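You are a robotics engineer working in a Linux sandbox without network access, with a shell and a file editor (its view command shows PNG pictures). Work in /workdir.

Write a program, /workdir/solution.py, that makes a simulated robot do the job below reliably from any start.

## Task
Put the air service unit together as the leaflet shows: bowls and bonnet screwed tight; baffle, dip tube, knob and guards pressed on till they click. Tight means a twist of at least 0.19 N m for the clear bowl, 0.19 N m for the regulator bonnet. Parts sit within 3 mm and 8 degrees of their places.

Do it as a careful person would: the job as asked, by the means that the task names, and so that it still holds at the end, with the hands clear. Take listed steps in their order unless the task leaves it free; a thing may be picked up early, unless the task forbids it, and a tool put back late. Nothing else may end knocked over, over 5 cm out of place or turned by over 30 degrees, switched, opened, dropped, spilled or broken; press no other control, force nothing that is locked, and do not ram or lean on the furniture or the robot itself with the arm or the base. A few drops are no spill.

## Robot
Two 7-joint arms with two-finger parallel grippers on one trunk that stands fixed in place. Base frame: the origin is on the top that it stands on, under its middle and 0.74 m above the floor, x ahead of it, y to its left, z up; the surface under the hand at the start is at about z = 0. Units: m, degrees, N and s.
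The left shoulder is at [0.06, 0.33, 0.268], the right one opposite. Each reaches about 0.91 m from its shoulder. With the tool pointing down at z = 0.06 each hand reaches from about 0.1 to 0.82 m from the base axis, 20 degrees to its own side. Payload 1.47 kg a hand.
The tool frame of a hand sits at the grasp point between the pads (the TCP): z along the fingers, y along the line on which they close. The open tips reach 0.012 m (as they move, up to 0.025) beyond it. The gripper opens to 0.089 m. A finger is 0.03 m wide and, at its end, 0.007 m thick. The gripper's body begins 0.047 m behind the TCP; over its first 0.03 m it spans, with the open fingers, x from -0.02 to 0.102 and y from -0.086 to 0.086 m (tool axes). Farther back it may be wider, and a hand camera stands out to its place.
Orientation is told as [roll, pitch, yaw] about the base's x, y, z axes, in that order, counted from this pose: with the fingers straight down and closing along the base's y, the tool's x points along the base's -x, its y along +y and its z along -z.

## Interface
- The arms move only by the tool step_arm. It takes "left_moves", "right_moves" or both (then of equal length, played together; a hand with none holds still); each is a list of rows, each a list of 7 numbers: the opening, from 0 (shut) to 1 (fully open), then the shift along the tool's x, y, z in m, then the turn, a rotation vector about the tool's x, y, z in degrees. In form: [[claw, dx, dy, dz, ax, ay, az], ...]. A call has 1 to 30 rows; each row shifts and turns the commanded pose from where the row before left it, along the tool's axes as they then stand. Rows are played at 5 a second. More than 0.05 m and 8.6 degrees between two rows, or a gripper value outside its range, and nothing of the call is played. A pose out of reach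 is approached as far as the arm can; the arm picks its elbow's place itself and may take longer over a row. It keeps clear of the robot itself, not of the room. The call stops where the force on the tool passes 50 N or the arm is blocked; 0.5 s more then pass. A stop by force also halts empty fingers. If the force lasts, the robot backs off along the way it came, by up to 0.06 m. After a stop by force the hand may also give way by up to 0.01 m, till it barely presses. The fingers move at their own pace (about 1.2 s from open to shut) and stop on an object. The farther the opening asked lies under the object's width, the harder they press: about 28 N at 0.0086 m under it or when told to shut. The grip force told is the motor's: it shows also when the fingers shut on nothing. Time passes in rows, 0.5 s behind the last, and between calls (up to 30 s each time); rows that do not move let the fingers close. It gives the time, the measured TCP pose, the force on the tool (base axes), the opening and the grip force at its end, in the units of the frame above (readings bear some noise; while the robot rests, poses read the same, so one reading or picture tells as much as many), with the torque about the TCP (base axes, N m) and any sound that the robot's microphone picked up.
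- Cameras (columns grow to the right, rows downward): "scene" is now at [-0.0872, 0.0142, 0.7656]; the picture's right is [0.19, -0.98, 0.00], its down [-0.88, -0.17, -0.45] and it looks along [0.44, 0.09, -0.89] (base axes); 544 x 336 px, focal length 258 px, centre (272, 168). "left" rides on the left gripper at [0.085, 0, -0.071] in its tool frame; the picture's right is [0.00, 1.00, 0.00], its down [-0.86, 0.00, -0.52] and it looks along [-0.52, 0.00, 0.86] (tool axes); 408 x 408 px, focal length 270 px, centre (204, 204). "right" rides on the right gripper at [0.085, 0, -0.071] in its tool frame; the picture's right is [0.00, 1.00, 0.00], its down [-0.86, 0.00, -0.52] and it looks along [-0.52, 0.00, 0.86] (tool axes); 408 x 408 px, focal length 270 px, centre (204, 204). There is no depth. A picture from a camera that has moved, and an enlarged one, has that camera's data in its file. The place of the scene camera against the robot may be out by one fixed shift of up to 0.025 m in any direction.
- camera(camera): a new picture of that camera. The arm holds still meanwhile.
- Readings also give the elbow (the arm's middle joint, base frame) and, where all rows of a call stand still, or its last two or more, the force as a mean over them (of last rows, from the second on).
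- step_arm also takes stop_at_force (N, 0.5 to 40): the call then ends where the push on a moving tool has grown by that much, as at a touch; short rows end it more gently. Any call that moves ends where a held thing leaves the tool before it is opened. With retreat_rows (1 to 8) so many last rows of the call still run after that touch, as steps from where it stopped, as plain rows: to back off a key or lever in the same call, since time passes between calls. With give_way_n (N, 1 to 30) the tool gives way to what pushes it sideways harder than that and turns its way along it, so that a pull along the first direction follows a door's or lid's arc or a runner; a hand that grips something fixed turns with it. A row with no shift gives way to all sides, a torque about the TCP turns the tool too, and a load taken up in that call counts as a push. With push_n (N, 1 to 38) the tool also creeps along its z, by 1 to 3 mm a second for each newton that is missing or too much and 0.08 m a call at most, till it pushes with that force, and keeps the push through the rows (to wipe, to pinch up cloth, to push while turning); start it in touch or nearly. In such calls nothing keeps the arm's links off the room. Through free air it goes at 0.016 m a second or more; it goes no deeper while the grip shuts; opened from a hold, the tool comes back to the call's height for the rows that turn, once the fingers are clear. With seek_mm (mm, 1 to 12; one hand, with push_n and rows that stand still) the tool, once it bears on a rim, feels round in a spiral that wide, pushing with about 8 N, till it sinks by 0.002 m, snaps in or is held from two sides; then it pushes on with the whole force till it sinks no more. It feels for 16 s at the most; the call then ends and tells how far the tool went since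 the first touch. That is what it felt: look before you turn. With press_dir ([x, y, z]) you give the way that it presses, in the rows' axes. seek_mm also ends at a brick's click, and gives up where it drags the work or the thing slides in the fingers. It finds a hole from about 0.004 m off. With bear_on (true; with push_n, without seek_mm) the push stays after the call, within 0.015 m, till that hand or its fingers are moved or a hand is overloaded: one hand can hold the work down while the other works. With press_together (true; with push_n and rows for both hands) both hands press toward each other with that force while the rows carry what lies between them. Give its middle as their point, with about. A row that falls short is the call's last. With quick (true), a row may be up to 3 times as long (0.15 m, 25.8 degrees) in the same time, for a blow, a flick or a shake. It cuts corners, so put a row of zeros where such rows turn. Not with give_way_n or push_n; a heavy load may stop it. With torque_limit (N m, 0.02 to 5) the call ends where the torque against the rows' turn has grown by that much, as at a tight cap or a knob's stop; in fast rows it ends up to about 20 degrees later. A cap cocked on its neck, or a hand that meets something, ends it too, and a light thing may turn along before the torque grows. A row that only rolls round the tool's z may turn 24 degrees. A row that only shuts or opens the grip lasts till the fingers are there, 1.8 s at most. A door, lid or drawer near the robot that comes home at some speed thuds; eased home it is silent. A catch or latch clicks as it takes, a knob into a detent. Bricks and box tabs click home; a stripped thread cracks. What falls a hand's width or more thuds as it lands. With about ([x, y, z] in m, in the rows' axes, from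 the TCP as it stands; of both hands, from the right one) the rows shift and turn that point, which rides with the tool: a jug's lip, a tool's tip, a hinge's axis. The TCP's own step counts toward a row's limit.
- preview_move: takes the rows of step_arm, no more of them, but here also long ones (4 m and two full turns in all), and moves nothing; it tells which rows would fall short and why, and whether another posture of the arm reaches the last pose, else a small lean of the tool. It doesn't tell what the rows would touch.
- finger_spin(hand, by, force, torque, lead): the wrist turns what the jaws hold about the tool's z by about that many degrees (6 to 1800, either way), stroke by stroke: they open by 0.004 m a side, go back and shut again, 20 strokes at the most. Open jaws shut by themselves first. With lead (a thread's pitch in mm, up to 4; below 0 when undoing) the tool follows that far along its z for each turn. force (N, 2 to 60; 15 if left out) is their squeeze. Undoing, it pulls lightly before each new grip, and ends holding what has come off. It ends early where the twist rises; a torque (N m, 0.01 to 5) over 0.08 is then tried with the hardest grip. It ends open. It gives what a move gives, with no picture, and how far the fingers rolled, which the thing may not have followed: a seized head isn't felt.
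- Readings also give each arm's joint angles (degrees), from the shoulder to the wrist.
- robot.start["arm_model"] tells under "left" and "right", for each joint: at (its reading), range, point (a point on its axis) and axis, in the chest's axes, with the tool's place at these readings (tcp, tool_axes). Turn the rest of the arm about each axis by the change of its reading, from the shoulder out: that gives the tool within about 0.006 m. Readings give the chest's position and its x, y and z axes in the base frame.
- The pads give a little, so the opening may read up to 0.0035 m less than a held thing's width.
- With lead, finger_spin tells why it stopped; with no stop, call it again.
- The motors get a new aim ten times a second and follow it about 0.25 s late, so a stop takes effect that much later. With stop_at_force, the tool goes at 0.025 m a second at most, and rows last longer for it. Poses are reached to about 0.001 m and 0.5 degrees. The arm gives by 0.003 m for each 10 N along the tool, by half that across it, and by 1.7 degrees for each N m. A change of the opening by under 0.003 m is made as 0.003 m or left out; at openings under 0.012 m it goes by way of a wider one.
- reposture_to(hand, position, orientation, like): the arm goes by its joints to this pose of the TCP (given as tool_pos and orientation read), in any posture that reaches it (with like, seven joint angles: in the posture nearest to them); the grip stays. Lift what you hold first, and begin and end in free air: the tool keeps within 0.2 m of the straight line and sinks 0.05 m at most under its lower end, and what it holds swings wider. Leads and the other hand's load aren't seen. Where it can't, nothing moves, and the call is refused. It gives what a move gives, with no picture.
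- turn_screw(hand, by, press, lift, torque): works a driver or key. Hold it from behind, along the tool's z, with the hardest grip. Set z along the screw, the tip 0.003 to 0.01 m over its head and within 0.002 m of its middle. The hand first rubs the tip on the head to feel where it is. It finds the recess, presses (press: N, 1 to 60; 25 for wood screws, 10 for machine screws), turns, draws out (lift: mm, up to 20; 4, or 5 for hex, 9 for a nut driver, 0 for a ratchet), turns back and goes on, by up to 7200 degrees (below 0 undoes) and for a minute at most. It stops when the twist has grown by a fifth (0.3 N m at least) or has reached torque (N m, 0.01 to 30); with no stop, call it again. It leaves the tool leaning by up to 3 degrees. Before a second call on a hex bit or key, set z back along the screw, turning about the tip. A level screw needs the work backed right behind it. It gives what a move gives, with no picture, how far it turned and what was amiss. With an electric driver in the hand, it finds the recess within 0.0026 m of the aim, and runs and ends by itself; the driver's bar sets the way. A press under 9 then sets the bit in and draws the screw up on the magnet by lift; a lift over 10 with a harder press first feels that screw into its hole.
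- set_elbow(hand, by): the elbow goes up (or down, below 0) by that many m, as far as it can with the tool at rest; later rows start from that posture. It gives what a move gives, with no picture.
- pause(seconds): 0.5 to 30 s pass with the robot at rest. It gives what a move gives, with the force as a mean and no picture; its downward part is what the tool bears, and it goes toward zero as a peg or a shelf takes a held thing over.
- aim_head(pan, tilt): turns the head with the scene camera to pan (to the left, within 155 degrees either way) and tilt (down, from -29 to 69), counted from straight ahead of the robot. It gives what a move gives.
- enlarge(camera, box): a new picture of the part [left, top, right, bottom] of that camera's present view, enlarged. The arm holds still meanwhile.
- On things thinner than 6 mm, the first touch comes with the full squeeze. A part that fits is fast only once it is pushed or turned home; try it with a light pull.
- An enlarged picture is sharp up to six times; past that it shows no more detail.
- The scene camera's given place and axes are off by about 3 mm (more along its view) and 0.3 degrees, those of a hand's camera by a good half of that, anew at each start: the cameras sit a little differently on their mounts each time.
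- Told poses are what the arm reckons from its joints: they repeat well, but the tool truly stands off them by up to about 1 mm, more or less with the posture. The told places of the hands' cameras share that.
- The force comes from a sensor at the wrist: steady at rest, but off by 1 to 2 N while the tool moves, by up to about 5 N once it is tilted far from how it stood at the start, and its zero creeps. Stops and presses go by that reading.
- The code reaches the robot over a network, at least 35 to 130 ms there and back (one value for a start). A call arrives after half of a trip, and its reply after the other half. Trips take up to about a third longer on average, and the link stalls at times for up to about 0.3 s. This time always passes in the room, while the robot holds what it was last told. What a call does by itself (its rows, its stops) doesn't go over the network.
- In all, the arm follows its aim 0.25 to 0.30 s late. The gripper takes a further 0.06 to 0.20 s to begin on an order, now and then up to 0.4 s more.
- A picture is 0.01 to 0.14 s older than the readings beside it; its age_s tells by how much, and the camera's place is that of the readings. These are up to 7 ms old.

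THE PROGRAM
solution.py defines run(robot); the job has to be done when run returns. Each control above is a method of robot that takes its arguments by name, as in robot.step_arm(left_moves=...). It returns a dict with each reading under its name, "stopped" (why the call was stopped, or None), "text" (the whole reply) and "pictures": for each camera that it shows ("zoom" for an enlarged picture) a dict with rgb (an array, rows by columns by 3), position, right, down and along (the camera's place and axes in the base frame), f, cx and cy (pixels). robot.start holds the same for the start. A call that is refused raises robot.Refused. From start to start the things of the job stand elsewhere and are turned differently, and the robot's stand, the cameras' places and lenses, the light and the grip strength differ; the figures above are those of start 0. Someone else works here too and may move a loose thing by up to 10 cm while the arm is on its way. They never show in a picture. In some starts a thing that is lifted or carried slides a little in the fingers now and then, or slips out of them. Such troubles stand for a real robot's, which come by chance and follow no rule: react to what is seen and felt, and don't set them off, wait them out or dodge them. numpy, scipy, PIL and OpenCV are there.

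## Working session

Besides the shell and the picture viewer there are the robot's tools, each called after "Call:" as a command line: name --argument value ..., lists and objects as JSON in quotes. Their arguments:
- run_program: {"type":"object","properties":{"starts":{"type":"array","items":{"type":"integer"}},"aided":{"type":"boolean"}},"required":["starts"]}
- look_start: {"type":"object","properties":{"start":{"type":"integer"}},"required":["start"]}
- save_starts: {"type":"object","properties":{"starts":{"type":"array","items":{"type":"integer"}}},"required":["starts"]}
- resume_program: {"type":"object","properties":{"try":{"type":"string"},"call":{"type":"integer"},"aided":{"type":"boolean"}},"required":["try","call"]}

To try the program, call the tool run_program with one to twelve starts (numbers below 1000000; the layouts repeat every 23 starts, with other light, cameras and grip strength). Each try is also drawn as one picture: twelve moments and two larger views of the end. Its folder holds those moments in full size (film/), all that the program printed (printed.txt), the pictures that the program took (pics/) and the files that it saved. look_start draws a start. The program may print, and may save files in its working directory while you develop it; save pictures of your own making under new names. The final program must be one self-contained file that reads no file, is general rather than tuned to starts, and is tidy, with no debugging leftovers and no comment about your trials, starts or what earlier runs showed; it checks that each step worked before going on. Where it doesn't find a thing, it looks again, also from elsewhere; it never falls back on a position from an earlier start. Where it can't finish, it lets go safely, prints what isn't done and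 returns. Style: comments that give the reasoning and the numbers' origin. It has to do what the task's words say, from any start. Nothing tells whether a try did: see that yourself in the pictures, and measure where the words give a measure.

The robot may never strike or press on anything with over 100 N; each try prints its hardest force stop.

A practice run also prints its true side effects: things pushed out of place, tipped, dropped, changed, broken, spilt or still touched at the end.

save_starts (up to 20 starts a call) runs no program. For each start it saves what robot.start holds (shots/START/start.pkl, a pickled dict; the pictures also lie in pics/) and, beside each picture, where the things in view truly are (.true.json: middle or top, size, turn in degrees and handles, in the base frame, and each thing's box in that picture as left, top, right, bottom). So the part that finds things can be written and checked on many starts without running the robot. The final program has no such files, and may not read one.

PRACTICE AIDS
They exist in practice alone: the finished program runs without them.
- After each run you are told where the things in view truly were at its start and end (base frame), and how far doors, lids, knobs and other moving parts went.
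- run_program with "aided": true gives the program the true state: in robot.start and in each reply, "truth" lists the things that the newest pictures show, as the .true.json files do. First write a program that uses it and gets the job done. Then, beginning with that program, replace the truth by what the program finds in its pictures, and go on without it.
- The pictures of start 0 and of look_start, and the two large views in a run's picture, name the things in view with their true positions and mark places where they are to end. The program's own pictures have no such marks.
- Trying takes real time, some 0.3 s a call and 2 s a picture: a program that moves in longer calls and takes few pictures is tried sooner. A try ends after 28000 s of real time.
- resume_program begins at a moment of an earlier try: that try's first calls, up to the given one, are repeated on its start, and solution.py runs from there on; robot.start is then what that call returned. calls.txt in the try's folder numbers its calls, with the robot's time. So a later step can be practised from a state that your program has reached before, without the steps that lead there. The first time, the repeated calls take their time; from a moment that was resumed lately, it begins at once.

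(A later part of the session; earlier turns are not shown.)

```bash
cd /workdir && ls && wc -l src/*.py && cat build.sh && cat dev/e15.py && cat src/20_parts.py
```

```text
__pycache__
build.sh
dev
pics
runs
shots
solution.py
src
start0
tmp
   141 src/10_geometry.py
   155 src/20_parts.py
   196 src/30_edges.py
    89 src/40_room.py
   455 src/50_arm.py
   269 src/55_seeing.py
    91 src/60_setup.py
    74 src/65_bench.py
   308 src/70_plan.py
   203 src/80_handling.py
   207 src/90_job.py
  2188 total
#!/bin/bash
# ./build.sh final            -> stand-alone program
# ./build.sh dev/log.py ...   -> with logging and extras
cd /workdir
if [ "$1" = final ]; then cat src/*.py | grep -v '#DEV$' | grep -vE '^\s*(log|keep|keep_blob|truth|save_state)\(' > solution.py
else cat src/*.py "$@" > solution.py; fi
python3 -m py_compile solution.py && wc -l solution.py
def which_start(robot):
    for n in range(20):
        s = pickle.load(open('/workdir/shots/%d/start.pkl' % n, 'rb'))
        if norm(np.array(s['right_tool_pos']) - robot.start['right_tool_pos']) + norm(np.array(s['left_tool_pos']) - robot.start['left_tool_pos']) < 0.001: return n
def lay(f, kind, by):
    for attempt in range(4):
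        try:
            f.survey(kind); part = f.room.at_hand(kind)[0]; now = round(angle(part.axis, Z)); picks = []
            for lean in LEANS:
                for sense in (1, -1):
                    down = lean - sense * by
                    for grip in find_grips(kind, lean + sense * now, (lean, down), False) if -50 < down < 80 else []:
                        for p in f.planner.picks(part, part.base, part.axis, grip, lean, False): p.lean_down = down; picks.append(p)
            if not picks: print('LAY no pick', kind.name, now, by); return
            p = cheapest(picks)[0]; log('LAY', kind.name, now, by, p.lean, p.lean_down); f.take(p)
            on = f.planner.onward; f.planner.onward = lambda *a: [p]
            try:
                while p.hand.part: f.put_down(p.hand)
            finally: del f.planner.onward
            if part.base is not None: part.lose()
            f.survey(kind); print('LAID', kind.name, round(angle(part.axis, Z)), [t['tilt'] for t in _things() if _isa(t, kind)]); return
        except Trouble as t:
            print('lay:', t); f.take_stock(); f.withdraw()
def topple(robot, jobs):
    f = Fitter(robot); f.set_up([s.kind for s in STEPS])
    for kind, *bys in jobs:
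        for by in bys: lay(f, kind, by)
        for attempt in range(6):
            save_state(f)
            try:
                h = f.fetch(kind); print('FETCHED', kind.name, true_in_hand(h)); f.withdraw(); break
            except Trouble as t: print(kind.name, t); f.take_stock()
_full = run
def run(robot):
    n = which_start(robot)
    jobs = {1: [(BAFFLE, 80), (POPPET, 62), (KNOB, 75, 45)], 2: [(DIAPHRAGM, 85), (POPPET_SPRING, 60), (RING, 84)], 4: [(BUTTON, 78, 40), (MAIN_SPRING, 50), (ELEMENT, 60)],
            6: [(BAFFLE, 80, 45), (BUTTON, 78), (POPPET_SPRING, 60)], 8: [(DIAPHRAGM, 85, 42), (POPPET, 62), (RING, 84)]}
    if n not in jobs: return _full(robot)
    try: topple(robot, jobs[n])
    except Exception as e:
        import traceback; log(traceback.format_exc()); print('ENDED BY', repr(e))
# ---------------------------------------------------------------- the parts

class Shape:
    """A turned part, given by its outer profile: (radius, height) in mm from the foot up."""

    def __init__(self, *profile):
        points = np.array([(0, profile[0][1]), *profile, (0, profile[-1][1])], float) * MM
        self.r, self.h = points.T
        self.height, self.radius = self.h[-1], self.r.max()
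        self.diagonal = math.hypot(2 * self.radius, self.height)
        levels = np.linspace(0, self.height, 200)
        self.bulk = float(np.average(levels, weights=self.radius_at(levels) ** 2))   # height of its middle

    def radius_at(self, h):
        return np.interp(h, self.h + np.arange(len(self.h)) * 1e-9, self.r, left=0, right=0)

    def widest(self, low, high):
        return float(self.radius_at(np.linspace(low, high, 40)).max())

    def solids(self, base, axis):
        steps = [i for i in range(len(self.h) - 1) if self.h[i + 1] - self.h[i] > 1.4 * MM]
        tops = [self.h[i] for i in steps[1:]] + [self.height]
        feet = [self.h[0]] + tops[:-1]
        return [Rod(base + foot * axis, base + top * axis, max(self.r[i], self.r[i + 1]))
                for i, foot, top in zip(steps, feet, tops)]

    def surface(self, base, axis, around=16):
        """Points on the profile's corners, all the way round."""
        return base + self.h[1:-1, None, None] * axis + self.r[1:-1, None, None] * circle(axis, around)

    def lift(self, axis):
        """How high the foot's middle is when the part rests on the table with this axis."""
        return float((self.r * norm(flat(axis)) - self.h * axis[2]).max())

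    def rests(self):
        """The tilts at which it can rest: the sides of its section's hull that have the middle
        of its bulk well over them."""
        section = np.stack([np.concatenate([self.r, -self.r]), np.tile(self.h, 2)], 1)
        hull, tilts = ConvexHull(section), set()
        for (a, b), (across, along, offset) in zip(section[hull.simplices], hull.equations):
            over = np.dot([0, self.bulk] - a, unit(b - a))
            if min(over, norm(b - a) - over) > 0.1 * abs(self.bulk * along + offset):
                tilts.add(round(math.degrees(math.atan2(abs(across), -along))))
        return sorted(tilts)

    def tipping(self, rest):
        """How many degrees it can be tilted on from this rest before it tips over."""
        axes = [turn(Y, tilt) @ Z for tilt in range(rest + 1, 183)]
        return int(np.argmax(np.diff([self.lift(axis) + self.bulk * axis[2] for axis in axes]) < 0)) + 1

    def outline(self, base, axis, eye, pitch):
        """Points about `pitch` apart on the silhouette seen from `eye`, and their tangents."""
        axes = frame(axis, eye - base)
        ex, _, ez = (eye - base) @ axes
        r, h = self.r, self.h
        length = np.hypot(np.diff(r), np.diff(h))
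        tr, th = np.diff(r) / length, np.diff(h) / length
        found = []
        for i in range(len(length)):
            # A cone's flank shows as the two lines along which the view grazes it.
            cos = (r[i] + tr[i] * (ez - h[i]) / th[i]) / max(ex, 1e-9) if th[i] > 0 else 2
            if abs(cos) < 1:
                s = np.arange(pitch / 2, length[i], pitch)
                for sin in (math.sqrt(1 - cos * cos), -math.sqrt(1 - cos * cos)):
                    tangent = np.array([tr[i] * cos, tr[i] * sin, th[i]])
                    points = [r[i] * cos, r[i] * sin, h[i]] + s[:, None] * tangent
                    found.append(np.hstack([points, np.tile(tangent, (len(s), 1))]))
            # An outer corner shows where one of its faces is turned to the eye and one away.
            if i > 0 and tr[i - 1] * th[i] - th[i - 1] * tr[i] > 0:
                a = np.linspace(0, 2 * np.pi, max(12, int(2 * np.pi * r[i] / pitch)), endpoint=False)
                facing = [th[k] * (ex * np.cos(a) - r[i]) - tr[k] * (ez - h[i]) > 0 for k in (i - 1, i)]
                a = a[facing[0] != facing[1]]
                found.append(np.stack([r[i] * np.cos(a), r[i] * np.sin(a), h[i] + 0 * a,
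                                       -np.sin(a), np.cos(a), 0 * a], 1))
        found = np.vstack(found)
        rays = [ex, 0, ez] - found[:, :3]
        rays /= np.linalg.norm(rays, axis=1, keepdims=True)
        steps = np.linspace(0, 1, 48)[1:] ** 1.5 * self.diagonal
        way = found[:, None, :3] + steps[:, None] * rays[:, None]
        hidden = (np.hypot(way[..., 0], way[..., 1]) < self.radius_at(way[..., 2]) - 0.1 * MM).any(1)
        return base + found[~hidden, :3] @ axes.T, found[~hidden, 3:] @ axes.T


class Kind:
    """A kind of part. The fingertips are `hold` above its foot when it is held for fitting. Up to
    the height `clear` it hardly shows against the mat, and from the height `brass` on it is of
    brass (all in mm). A cap has a plain top and a hollow foot. The other keywords bound the shares
    of the colours that it shows in a picture."""

    def __init__(self, name, profile, hold, reversible=False, clear=0, brass=0, cap=False, **colours):
        self.name, self.shape, self.reversible, self.cap = name, Shape(*profile), reversible, cap
        self.hold, self.clear, self.brass = hold * MM, clear * MM, brass * MM
        self.colours = dict(red=(0, 0.02), warm=(0, 0.02), green=(0, 0.02), blue=(0, 0.02)) | colours
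        self.rests = [tilt for tilt in self.shape.rests() if tilt <= 90 or not reversible]

    def settled(self, base, axis):
        """The pose that it drops into when it is let go at one of its rests or a little past it."""
        tilt = math.radians(max(rest for rest in self.rests if rest < angle(axis, Z) + 4))
        axis = unit(flat(axis) + 1e-9 * X) * math.sin(tilt) + Z * math.cos(tilt)
        return flat(base) + self.shape.lift(axis) * Z, axis

    def likeness(self, shares):
        amiss = sum(max(low - shares[colour], shares[colour] - high, 0) for colour, (low, high) in self.colours.items())
        return math.exp(-amiss / 0.1)


# Outlines and colours as measured in enlarged pictures of the parts. Brass may glare nearly white.
MUCH, SOME, LITTLE = (0.35, 1), (0, 0.35), (0, 0.12)
RING = Kind("swirl ring", [(16.3, 0), (17, 0.7), (17, 9.3), (16.3, 10)], 2, True, warm=MUCH)
ELEMENT = Kind("filter element", [(12.4, 0), (13, 0.6), (13, 33.4), (12.4, 34)], 12, True, warm=MUCH, red=LITTLE)
BAFFLE = Kind("baffle", [(16, 0), (16, 3), (9, 3), (9, 16), (8, 17)], 5, dark=(0.25, 1))
DIP_TUBE = Kind("dip tube", [(9.5, 0), (10, 0.5), (10, 13.5), (9.5, 14), (4, 14), (4, 48), (6.4, 48), (7, 48.6),
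                             (7, 58.8), (5.8, 60)], 44, brass=47.9, green=MUCH, warm=SOME)
POPPET_SPRING = Kind("poppet spring", [(6.8, 0), (7.3, 0.7), (7.3, 14.3), (6.8, 15)], 7, True)
POPPET = Kind("poppet", [(6.8, 0), (7.3, 0.5), (7.3, 9.5), (6.8, 10), (3, 10), (3, 17), (2, 18)], 11, warm=(0.08, 1))
DIAPHRAGM = Kind("diaphragm", [(20, 0), (20, 2.5), (14, 2.5), (14, 4.6), (13.6, 5), (7, 5), (7, 17.3), (5.3, 19)], 7,
                 dark=(0.25, 1))
MAIN_SPRING = Kind("main spring", [(9.5, 0), (10.4, 1.2), (10.4, 34.8), (9.5, 36)], 14, True, red=MUCH, warm=SOME)
BUTTON = Kind("spring button", [(12.5, 0), (13, 0.5), (13, 10), (12, 11)], 2, cap=True, dark=LITTLE)
BONNET = Kind("bonnet", [(24.3, 0), (25, 0.7), (25, 18), (17.5, 26), (17.5, 63.3), (16.8, 64), (6, 64), (6, 74.5),
                         (4.5, 76)], 34, dark=MUCH)
KNOB = Kind("knob", [(19, 0), (19, 20.5), (17.5, 22)], 4, cap=True, warm=MUCH, red=SOME)
BOWL = Kind("bowl", [(22, 0), (22, 82), (20.5, 86), (15, 89), (6, 89.5), (6, 93.5), (3, 93.5), (3, 99)], 52,
            clear=80, brass=89.4, warm=(0, 0.2), dark=LITTLE)
GUARD = Kind("guard", [(25.2, 0), (25.6, 0.4), (25.6, 63.6), (25.2, 64)], 40, True, blue=MUCH)


class Part:
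    """One part: where its foot is and which way it points, if that is known. While a hand holds
    it, `grip` tells the same in the tool's axes."""

    def __init__(self, kind):
        self.kind, self.shape = kind, kind.shape
        self.base = self.axis = self.hand = self.grip = self.marks = self.last_seen = None
        self.fitted = self.given_up = self.slid = False
        self.turned = 0   # degrees that it has been screwed on by

    def lose(self):
        """Forget where it is, but for a hint where to look first."""
        self.last_seen, self.base, self.turned = self.base, None, 0
        self.fitted = self.given_up = self.slid = False
        if self.hand:
            self.last_seen = self.hand.pose[0]
            self.hand.part = self.hand = None

    def solids(self):
        return self.shape.solids(self.base, self.axis)

    def middle(self):
        return self.base + self.axis * self.shape.height / 2

    def silhouette(self, view, above=0.0):
        return view.silhouette(self.shape, self.base, self.axis, above)
```

```bash
cd /workdir && cat src/65_bench.py src/55_seeing.py
```

```text
class Bench:
    """The robot at its bench: finds the unit, sets the cameras right and parks the hands."""

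    def __init__(self, robot):
        self.link = Link(robot)
        self.hands = left, right = Hand(self.link, "left"), Hand(self.link, "right")
        left.other, right.other = right, left
        self.room = None

    def find_unit(self):
        picture = Picture(self.link.reply["pictures"]["scene"])
        for pan, tilt in ((None, None), (0, 60), (25, 55), (-25, 55)):
            if pan is not None:
                self.link.call("aim_head", pan=pan, tilt=tilt)
                picture = self.link.picture("scene")
            match, origin, axes = guess_unit(picture)
            room = Room(origin, axes)
            box = picture.box_round(room.box((-0.06, -0.175, 0), (0.06, 0.175, 0.08)).points())
            room.origin, room.axes, share = fit_unit(room, self.link.picture("scene", box=box), 0.02)
            *room.leaflet, contrast = fit_leaflet(room, picture)
            log("unit", match, room.origin, axes[0], share, room.leaflet[0], room.leaflet[1][0], contrast)
            if match > 0.5 and share > 0.45 and contrast > 0.15:
                room.origin = flat(room.origin)   # a height found here is the head camera's own error
                self.room = self.hands[0].room = self.hands[1].room = room
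                return
        raise Trouble("the unit and its leaflet are not to be seen")

    def park(self, hand):
        """Hold the hand high at its own end of the bench, looking down on it."""
        if hand.parked is None:
            side = -hand.chain.mirror
            y = np.clip(self.room.origin[1] + side * 0.36, -0.5, 0.5)
            spots = [(x, y - side * inward, 0.40) for inward in (0, 0.05, 0.1) for x in (0.36, 0.44)]
            hand.go(np.array(spots), [leaning(0, 0)] * len(spots), costs=0.15 * np.arange(len(spots)))
            # The upper arm bulges to one side of the shoulder. With the hand farther out it stands
            # upright, and the first and third joints can turn that bulge any way.
            aside = hand.options([hand.aim[0] + [0.12, 0, 0.06]], [hand.aim[1]], swings=(-150, -100, -50, 50, 100, 150))
            hand.parked, hand.stows = hand.posture, [hand.posture] + [posture for _, _, posture in aside]
        elif np.abs(hand.posture - hand.parked).max() > 4:
            hand.travel(hand.parked)

    def calibrate(self, hand):
        """Sight the stations from all sides and from several heights. The sides are counted from
        the arm's bearing, which keeps the last joint off its ends."""
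        room, bearing = self.room, unit(flat(self.room.origin - hand.chain.points[0]))
        self.park(hand.other)
        for _ in range(2):
            sightings = []
            for above, yaw, height in (("regulator", 135, 0.25), ("filter", 90, 0.18), ("oiler", 45, 0.15),
                                       ("regulator", -45, 0.16), ("filter", -90, 0.22), ("oiler", -135, 0.18)):
                facings = [frame(-Z, turn(Z, yaw * hand.chain.mirror + off) @ bearing) for off in (0, 25, -25)]
                try:
                    hand.go([room.station(above) + height * Z] * 3, facings, costs=(0, 0.5, 0.5), swings=(0, -25, 25))
                except NoWay:
                    continue
                self.link.call("pause", seconds=0.5)   # the arm settles by some tenths of a millimetre
                if not sightings:
                    origin, room.axes, _ = fit_unit(room, hand.look(room.unit_solids()[0].points()), 0.035)
                    room.origin = flat(origin)
                for name in STATION_Y:
                    round_rim = room.rim_centre(name) + 0.028 * circle(Z, 12)
                    if hand.view().visible(round_rim, hand.fingers()).all():
                        picture = hand.look(round_rim)
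                        sightings.append((name, picture, sight_station(room, name, picture)))
            sightings = [sighting for sighting in sightings if sighting[2] is not None]
            if len(sightings) >= 6:
                hand.fix, worst = adjust_camera(room, sightings)
                log("calibrate", hand.side, len(sightings), hand.fix[:3] * 1000, np.degrees(hand.fix[3:]), room.origin * 1000, room.axes[0], worst * 1000)
                if worst < 2 * MM:
                    hand.stations = {name: room.station(name) for name in STATION_Y}
                    return
        raise Trouble(f"the {hand.side} camera can't make out the unit")


# ---------------------------------------------------------------- telling the parts apart

def grown(mask, pixels):
    size = 2 * max(1, round(pixels)) + 1
    return cv2.dilate(mask.astype(np.uint8), cv2.getStructuringElement(cv2.MORPH_ELLIPSE, (size, size))) > 0


def open_mat(picture, hand):
    """The pixels in which bare mat would show, were it not for the loose parts."""
    room, (width, height) = hand.room, picture.size
    pixels = np.stack(np.meshgrid(np.arange(width), np.arange(height)), -1) + 0.5
    ground = room.local(picture.ground(pixels))[..., :2]
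    on_mat = ((ground > room.mat[0] + 0.015) & (ground < room.mat[1] - 0.015)).all(-1)
    clouds = [solid.points() for solid in room.fixed_solids() + hand.robot_solids()]
    for centre, radius in zip(*(np.concatenate(both) for both in zip(hand.body(), hand.other.body()))):
        if norm(centre - picture.eye) > radius + 0.03:
            clouds.append(centre + 1.1 * radius * circle(centre - picture.eye, 12))
    clouds += hand.in_the_way() + hand.other.in_the_way()
    return on_mat & ~grown(picture.patch(clouds), 0.003 / picture.grain(flat(picture.eye)))


def off_colour(picture, free):
    """The pixels whose hue is not the mat's, holes filled. Shadows keep the hue, and even a clear
    bowl greys it by 0.08; light and lens shade it slowly, which a quadratic takes up."""
    hue = np.log(picture.smooth + 12) @ [[-1, -1], [0, 2], [1, -1]]
    v, u = np.mgrid[-1:1:free.shape[0] * 1j, -1:1:free.shape[1] * 1j]
    terms = np.stack([1 + 0 * u, u, v, u * u, u * v, v * v], -1)
    if free.sum() < 500:
        return np.zeros_like(free)
    off = np.linalg.norm(hue - np.median(hue[free], 0), axis=2)
    for _ in range(3):
        mat = free & (off <= max(0.03, np.percentile(off[free], 55)))
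        known = terms[mat][::7]
        fit = np.linalg.solve(known.T @ known + np.diag([0, 1, 1, 9, 9, 9]), known.T @ hue[mat][::7])
        off = np.linalg.norm(hue - terms @ fit, axis=2)
    return binary_fill_holes(free & (off > 0.025 + 2 * np.median(off[mat])))


def colour_masks(picture, mat):
    """The pixels that are red, warm (orange to yellow), green, blue, or dark beside the mat."""
    hue, saturation, value = cv2.split(cv2.cvtColor(picture.smooth, cv2.COLOR_RGB2HSV))
    tint = np.digitize(hue, [12, 75, 175, 290]) % 4
    tinted = (saturation > np.where(tint == 3, 0.5, 0.22)) & (value > 45)   # the mat itself is a pale blue
    masks = {name: tinted & (tint == k) for k, name in enumerate(("red", "warm", "green", "blue"))}
    return masks | dict(dark=~tinted & (value < 0.55 * np.median(value[mat])))


def overlap(picture, blob, free, shape, base, axis, above):
    """How well a part in this pose covers the blob and nothing else; also its silhouette."""
    silhouette = picture.silhouette(shape, base, axis, above)
    shown = silhouette & free
    if shown.sum() < 0.5 * silhouette.sum():
        return 0.0, shown
    return (shown & blob).sum() / max((shown | blob).sum(), 1), shown


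def best_poses(picture, blob, free, shape, tilt, above):
    """The pose at this tilt in which the shape covers the blob best, and the best that points
    the other way: overlap, base, axis."""
    small = picture.shrunk(3)
    blob, free = blob[1::3, 1::3], free[1::3, 1::3]
    middle, along = np.argwhere(blob).mean(0)[::-1] + 0.5, (above + shape.height) / 2

    def pose(yaw):
        axis = turn(Z, yaw) @ turn(Y, tilt) @ Z
        level = shape.lift(axis) + axis[2] * along
        base = small.ground(middle, level) - axis * along
        for _ in range(2):
            _, shown = overlap(small, blob, free, shape, base, axis, above)
            if shown.any():
                base = base + small.ground(middle, level) - small.ground(np.argwhere(shown).mean(0)[::-1] + 0.5, level)
        return overlap(small, blob, free, shape, base, axis, above)[0], base, axis

    if tilt % 180 == 0:
        return [pose(0)]
    yaws = sorted(range(0, 360, 15), key=lambda yaw: -pose(yaw)[0])
    other = next(yaw for yaw in yaws if 100 < abs(yaw - yaws[0]) < 260)
    return [max((pose(yaw + off) for off in (-7, -3.5, 0, 3.5, 7)), key=lambda found: found[0]) for yaw in (yaws[0], other)]


def on_table(axis):
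    """The ways in which a resting part's pose can be out."""
    return shifts([X, Y], 0.004) + (turns([Z], 6) if abs(axis[2]) < 0.99 else [])


def wrong_end(picture, shape, base, axis):
    """Whether the end that a cap turns to the camera belies this pose: its top has no edges on it,
    and its hollow foot has. The bar for an edge is set by the grain of the picture."""
    top = np.dot(picture.eye - base, axis) > shape.height / 2
    middle = base + top * shape.height * axis
    if angle(picture.eye - middle, axis if top else -axis) > 68:
        return False
    xx, _, yy = picture.slopes
    face = picture.patch([middle + 0.8 * shape.radius * circle(axis, 24)])
    return face.any() and top == (((xx + yy)[face] > max(9, 16 * np.median(xx + yy))).mean() > 0.03)


def recognise(picture, blob, free, mat, kinds, screens):
    """The kinds and resting poses that could explain a blob, best first: (merit, kind, base, axis).
    An outline often fits more than one pose, so those that parts are put out in get a lead."""
    colours = colour_masks(picture, mat)
    shares, warm = {name: mask[blob].mean() for name, mask in colours.items()}, colours["warm"] & blob
    poses = [(*pose, kind, tilt, above) for kind in kinds if kind.likeness(shares) > 0.2 for tilt in kind.rests
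             for above in {0, 0 if tilt else kind.clear}
             for pose in best_poses(picture, blob, free, kind.shape, tilt, above)[:1 if kind.reversible else 2]]
    merits = []
    for cover, base, axis, kind, tilt, above in sorted(poses, key=lambda pose: -pose[0])[:8]:
        if cover > 0.5:
            base, axis = search_shape(picture, kind.shape, base, axis, 0.003)   # a tinted shadow can swell the blob
            base, axis, share = fit_shape([picture], kind.shape, base, axis, on_table(axis), screens, widths=(10, 7, 5, 3, 2))
            cover = overlap(picture, blob, free, kind.shape, base, axis, above)[0]
            merit = (2 * cover + share + kind.likeness(shares)) / 4 - (0.06 if tilt and kind.shape.height < 0.05 else 0)
            if kind.brass:
                # Seen end on, a bowl's outline is the same either way round, but its drain shows.
                brass = grown(picture.silhouette(kind.shape, base, axis, kind.brass), 0.004 / picture.grain(base))
                merit -= 0.15 * (1 - min(1, (warm & brass).sum() * picture.grain(base) ** 2 / 25e-6))
            if kind.cap and wrong_end(picture, kind.shape, base, axis):
                merit -= 0.15
            merits.append((merit, kind, base, axis))
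    return sorted(merits, key=lambda merit: -merit[0])


def close_up(hand, middle, radius):
    return hand.look(middle + radius * circle(middle - hand.view().eye, 8))


def in_sight(hand, part, base, axis):
    """Whether nothing stands between the hand's camera and a part."""
    return hand.view().visible(spaced(base, base + axis * part.shape.height, 3), hand.room.solids(part)).all()


def measure(hand, part):
    """A resting part's pose by an enlarged picture, or None if its outline isn't within 6 mm."""
    picture = close_up(hand, part.middle(), 0.012 + 0.55 * part.shape.diagonal)
    base, axis = search_shape(picture, part.shape, part.base, part.axis, 0.006)
    screens = hand.fingers() + hand.room.solids(part)
    base, axis, share = fit_shape([picture], part.shape, base, axis, on_table(axis), screens, widths=(8, 6, 4, 3, 2))
    log("measure", part.kind.name, (base - part.base) * 1000, angle(axis, part.axis), share, base * 1000)
    return (base, axis) if share > 0.4 else None


def in_view(picture, part, free):
    """Whether most of the part shows, and not at so flat an angle that it merges with others."""
    silhouette = part.silhouette(picture)
    return (picture.inside(picture.pixels(part.shape.surface(part.base, part.axis))).all()
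            and (silhouette & free).sum() > 0.6 * silhouette.sum() and angle(picture.eye - part.middle(), Z) < 55)


def seems_in_place(picture, part, marks, free):
    """Whether the part's outline is filled and has mat round it."""
    grain, silhouette = picture.grain(part.middle()), part.silhouette(picture)
    shown = part.silhouette(picture, part.kind.clear if part.axis[2] > 0.99 else 0) & free
    slack = 0.003 / grain + 1
    halo = grown(silhouette, slack + 0.004 / grain) & ~grown(silhouette, slack) & free
    return marks[shown].sum() >= 0.6 * shown.sum() and marks[halo].sum() <= 0.35 * halo.sum()


def blobs(mask):
    count, labels = cv2.connectedComponents(mask.astype(np.uint8))
    return [labels == k for k in range(1, count)]


def known_patch(picture, parts):
    mask = np.zeros(picture.size[::-1], bool)
    for part in parts:
        mask |= grown(part.silhouette(picture), 0.003 / picture.grain(part.middle()) + 1)
    return mask


def look_round(hand):
    """Bring the places of the loose parts up to date with what this hand's camera shows, and tell
    whether any has changed."""
    room, picture = hand.room, hand.look()
    free = open_mat(picture, hand)
    marks = off_colour(picture, free)
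    places, seen = [part.base for part in room.parts], [part for part in room.loose() if in_view(picture, part, free)]
    for part in seen:
        if not seems_in_place(picture, part, marks, free) and measure(hand, part) is None:
            log("not in place", part.kind.name, part.base)
            part.lose()
    for blob in blobs(marks & ~known_patch(picture, room.loose())):
        spots = picture.ground(np.argwhere(blob)[:, ::-1] + 0.5, 0.01)
        centre = spots.mean(0)
        radius = np.linalg.norm(spots - centre, axis=1).max()
        # It may be a part that is missing or, near the hand, one that was moved here from out of sight.
        candidates = [part for part in room.parts if part.base is None]
        if norm(flat(centre - hand.pose[0])) < 0.12:
            candidates += [part for part in room.loose() if part not in seen and norm(part.middle() - centre) < 0.14]
        # The smallest part covers 170 square mm.
        if candidates and blob.sum() * picture.grain(centre) ** 2 > 60e-6 and radius < 0.1:
            for _, kind, base, axis in identify(hand, centre, radius, 0.72)[:1]:
                for part in [part for part in candidates if part.kind is kind][:1]:
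                    part.base, part.axis = base, axis
    return any(part.base is not place for part, place in zip(room.parts, places))


def identify(hand, centre, radius, least, skip=None):
    """Take a closer look at a blob: what it could be, if anything fits with the least merit."""
    picture = close_up(hand, centre, 0.012 + 1.4 * radius)
    free = open_mat(picture, hand)
    marks = off_colour(picture, free)
    mat = free & ~marks
    free &= ~known_patch(picture, hand.room.loose(skip))
    near = picture.patch([centre + radius * circle(Z, 12)])
    blob = max(blobs(marks & free), key=lambda blob: (blob & near).sum(), default=None)
    if blob is not None and blob.sum() > 200 and mat.any() and picture.inside(np.argwhere(blob)[:, ::-1], 1).all():
        kinds = list(dict.fromkeys(part.kind for part in hand.room.parts))
        guesses = recognise(picture, blob, free, mat, kinds, hand.fingers())
        # A piece of a big part can pass for a small one, so a blob that is cut off has to fit better.
        cut = 1 - free[grown(blob, 2) & ~blob].mean()
        log("identify" if skip is None else "second look", centre, radius, cut, *[x for m, k, b, a in guesses[:1] for x in (m, k.name, b, a)])
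        keep_blob(picture, blob, free, mat, hand)
        if guesses and guesses[0][0] > least + 0.4 * cut:
            return guesses
    return []


def second_look(hand, part):
    """Whether a picture from close by agrees on what a part is and which way it points; it takes
    a clearly better fit to overrule what was known."""
    guesses = identify(hand, part.middle(), part.shape.diagonal / 2, 0.8, part)
    for merit, kind, _, axis in guesses:
        off = angle(axis, part.axis)
        if kind is part.kind and (off < 30 or kind.reversible and off > 150) and merit > guesses[0][0] - 0.03:
            return True
    for _, kind, base, axis in guesses[:1]:
        part.lose()
        if kind is part.kind:
            part.base, part.axis = base, axis
    return not guesses


class GripMarks:
    """The edges that a held part shows across the hand camera's picture. Light and background
    change as it is carried, but the edges keep their pixels unless it moves in the fingers."""

    def __init__(self, hand):
        kind, (base, axis) = hand.part.kind, hand.held()
        middle = base + axis * kind.shape.height / 2
        self.box = hand.view().box_round(middle + (0.012 + 0.55 * kind.shape.diagonal) * circle(middle - hand.view().eye, 8))
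        picture = hand.look(box=self.box)
        self.grain = picture.grain(middle)
        # Through a clear part the background shows, so only its brass counts.
        mask = grown(picture.silhouette(kind.shape, base, axis, kind.brass if kind.clear else 0), 3)
        between = np.abs(np.arange(picture.size[0]) - picture.pixels(middle)[0]) < 0.4 * hand.gap / self.grain
        mask &= between | ~picture.patch([finger.points() for finger in hand.fingers()])
        xx, xy, yy = picture.slopes
        slots = np.round(np.arctan2(2 * xy, xx - yy) * 6 / np.pi).astype(int) % 12
        crest = (yy > 9) & (yy >= np.roll(yy, 1, 0)) & (yy > np.roll(yy, -1, 0))
        self.rows, self.columns = np.nonzero(mask & crest & (np.abs(slots - 6) <= 3))
        self.slots = slots[self.rows, self.columns]
        self.full = self.found(picture, np.zeros(1, int))[0]
        keep(picture, hand.part, hand)

    def found(self, picture, shifts_down):
        rows = np.clip(self.rows + shifts_down[:, None], 0, picture.size[1] - 1)
        return np.array(picture.edge_maps)[self.slots, rows, self.columns].sum(1)

    def moved(self, hand):
        """Whether most of the edges are gone, or are found better 1.5 to 8 mm up or down."""
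        picture, reach = hand.look(box=self.box), int(0.008 / self.grain)
        offsets = np.arange(-reach, reach + 1)
        found, away = self.found(picture, offsets) / max(self.full, 1), np.abs(offsets) * self.grain
        here, elsewhere = found[away < 0.5 * MM + self.grain / 2].max(), found[away > 1.5 * MM].max()
        log("in hand", hand.part.kind.name, len(self.rows), here, elsewhere, offsets[found.argmax()] * self.grain * 1000, hand.gap * 1000, true_in_hand(hand))
        keep(picture, hand.part, hand)
        return len(self.rows) > 30 and here < max(0.4, elsewhere - 0.08)
```

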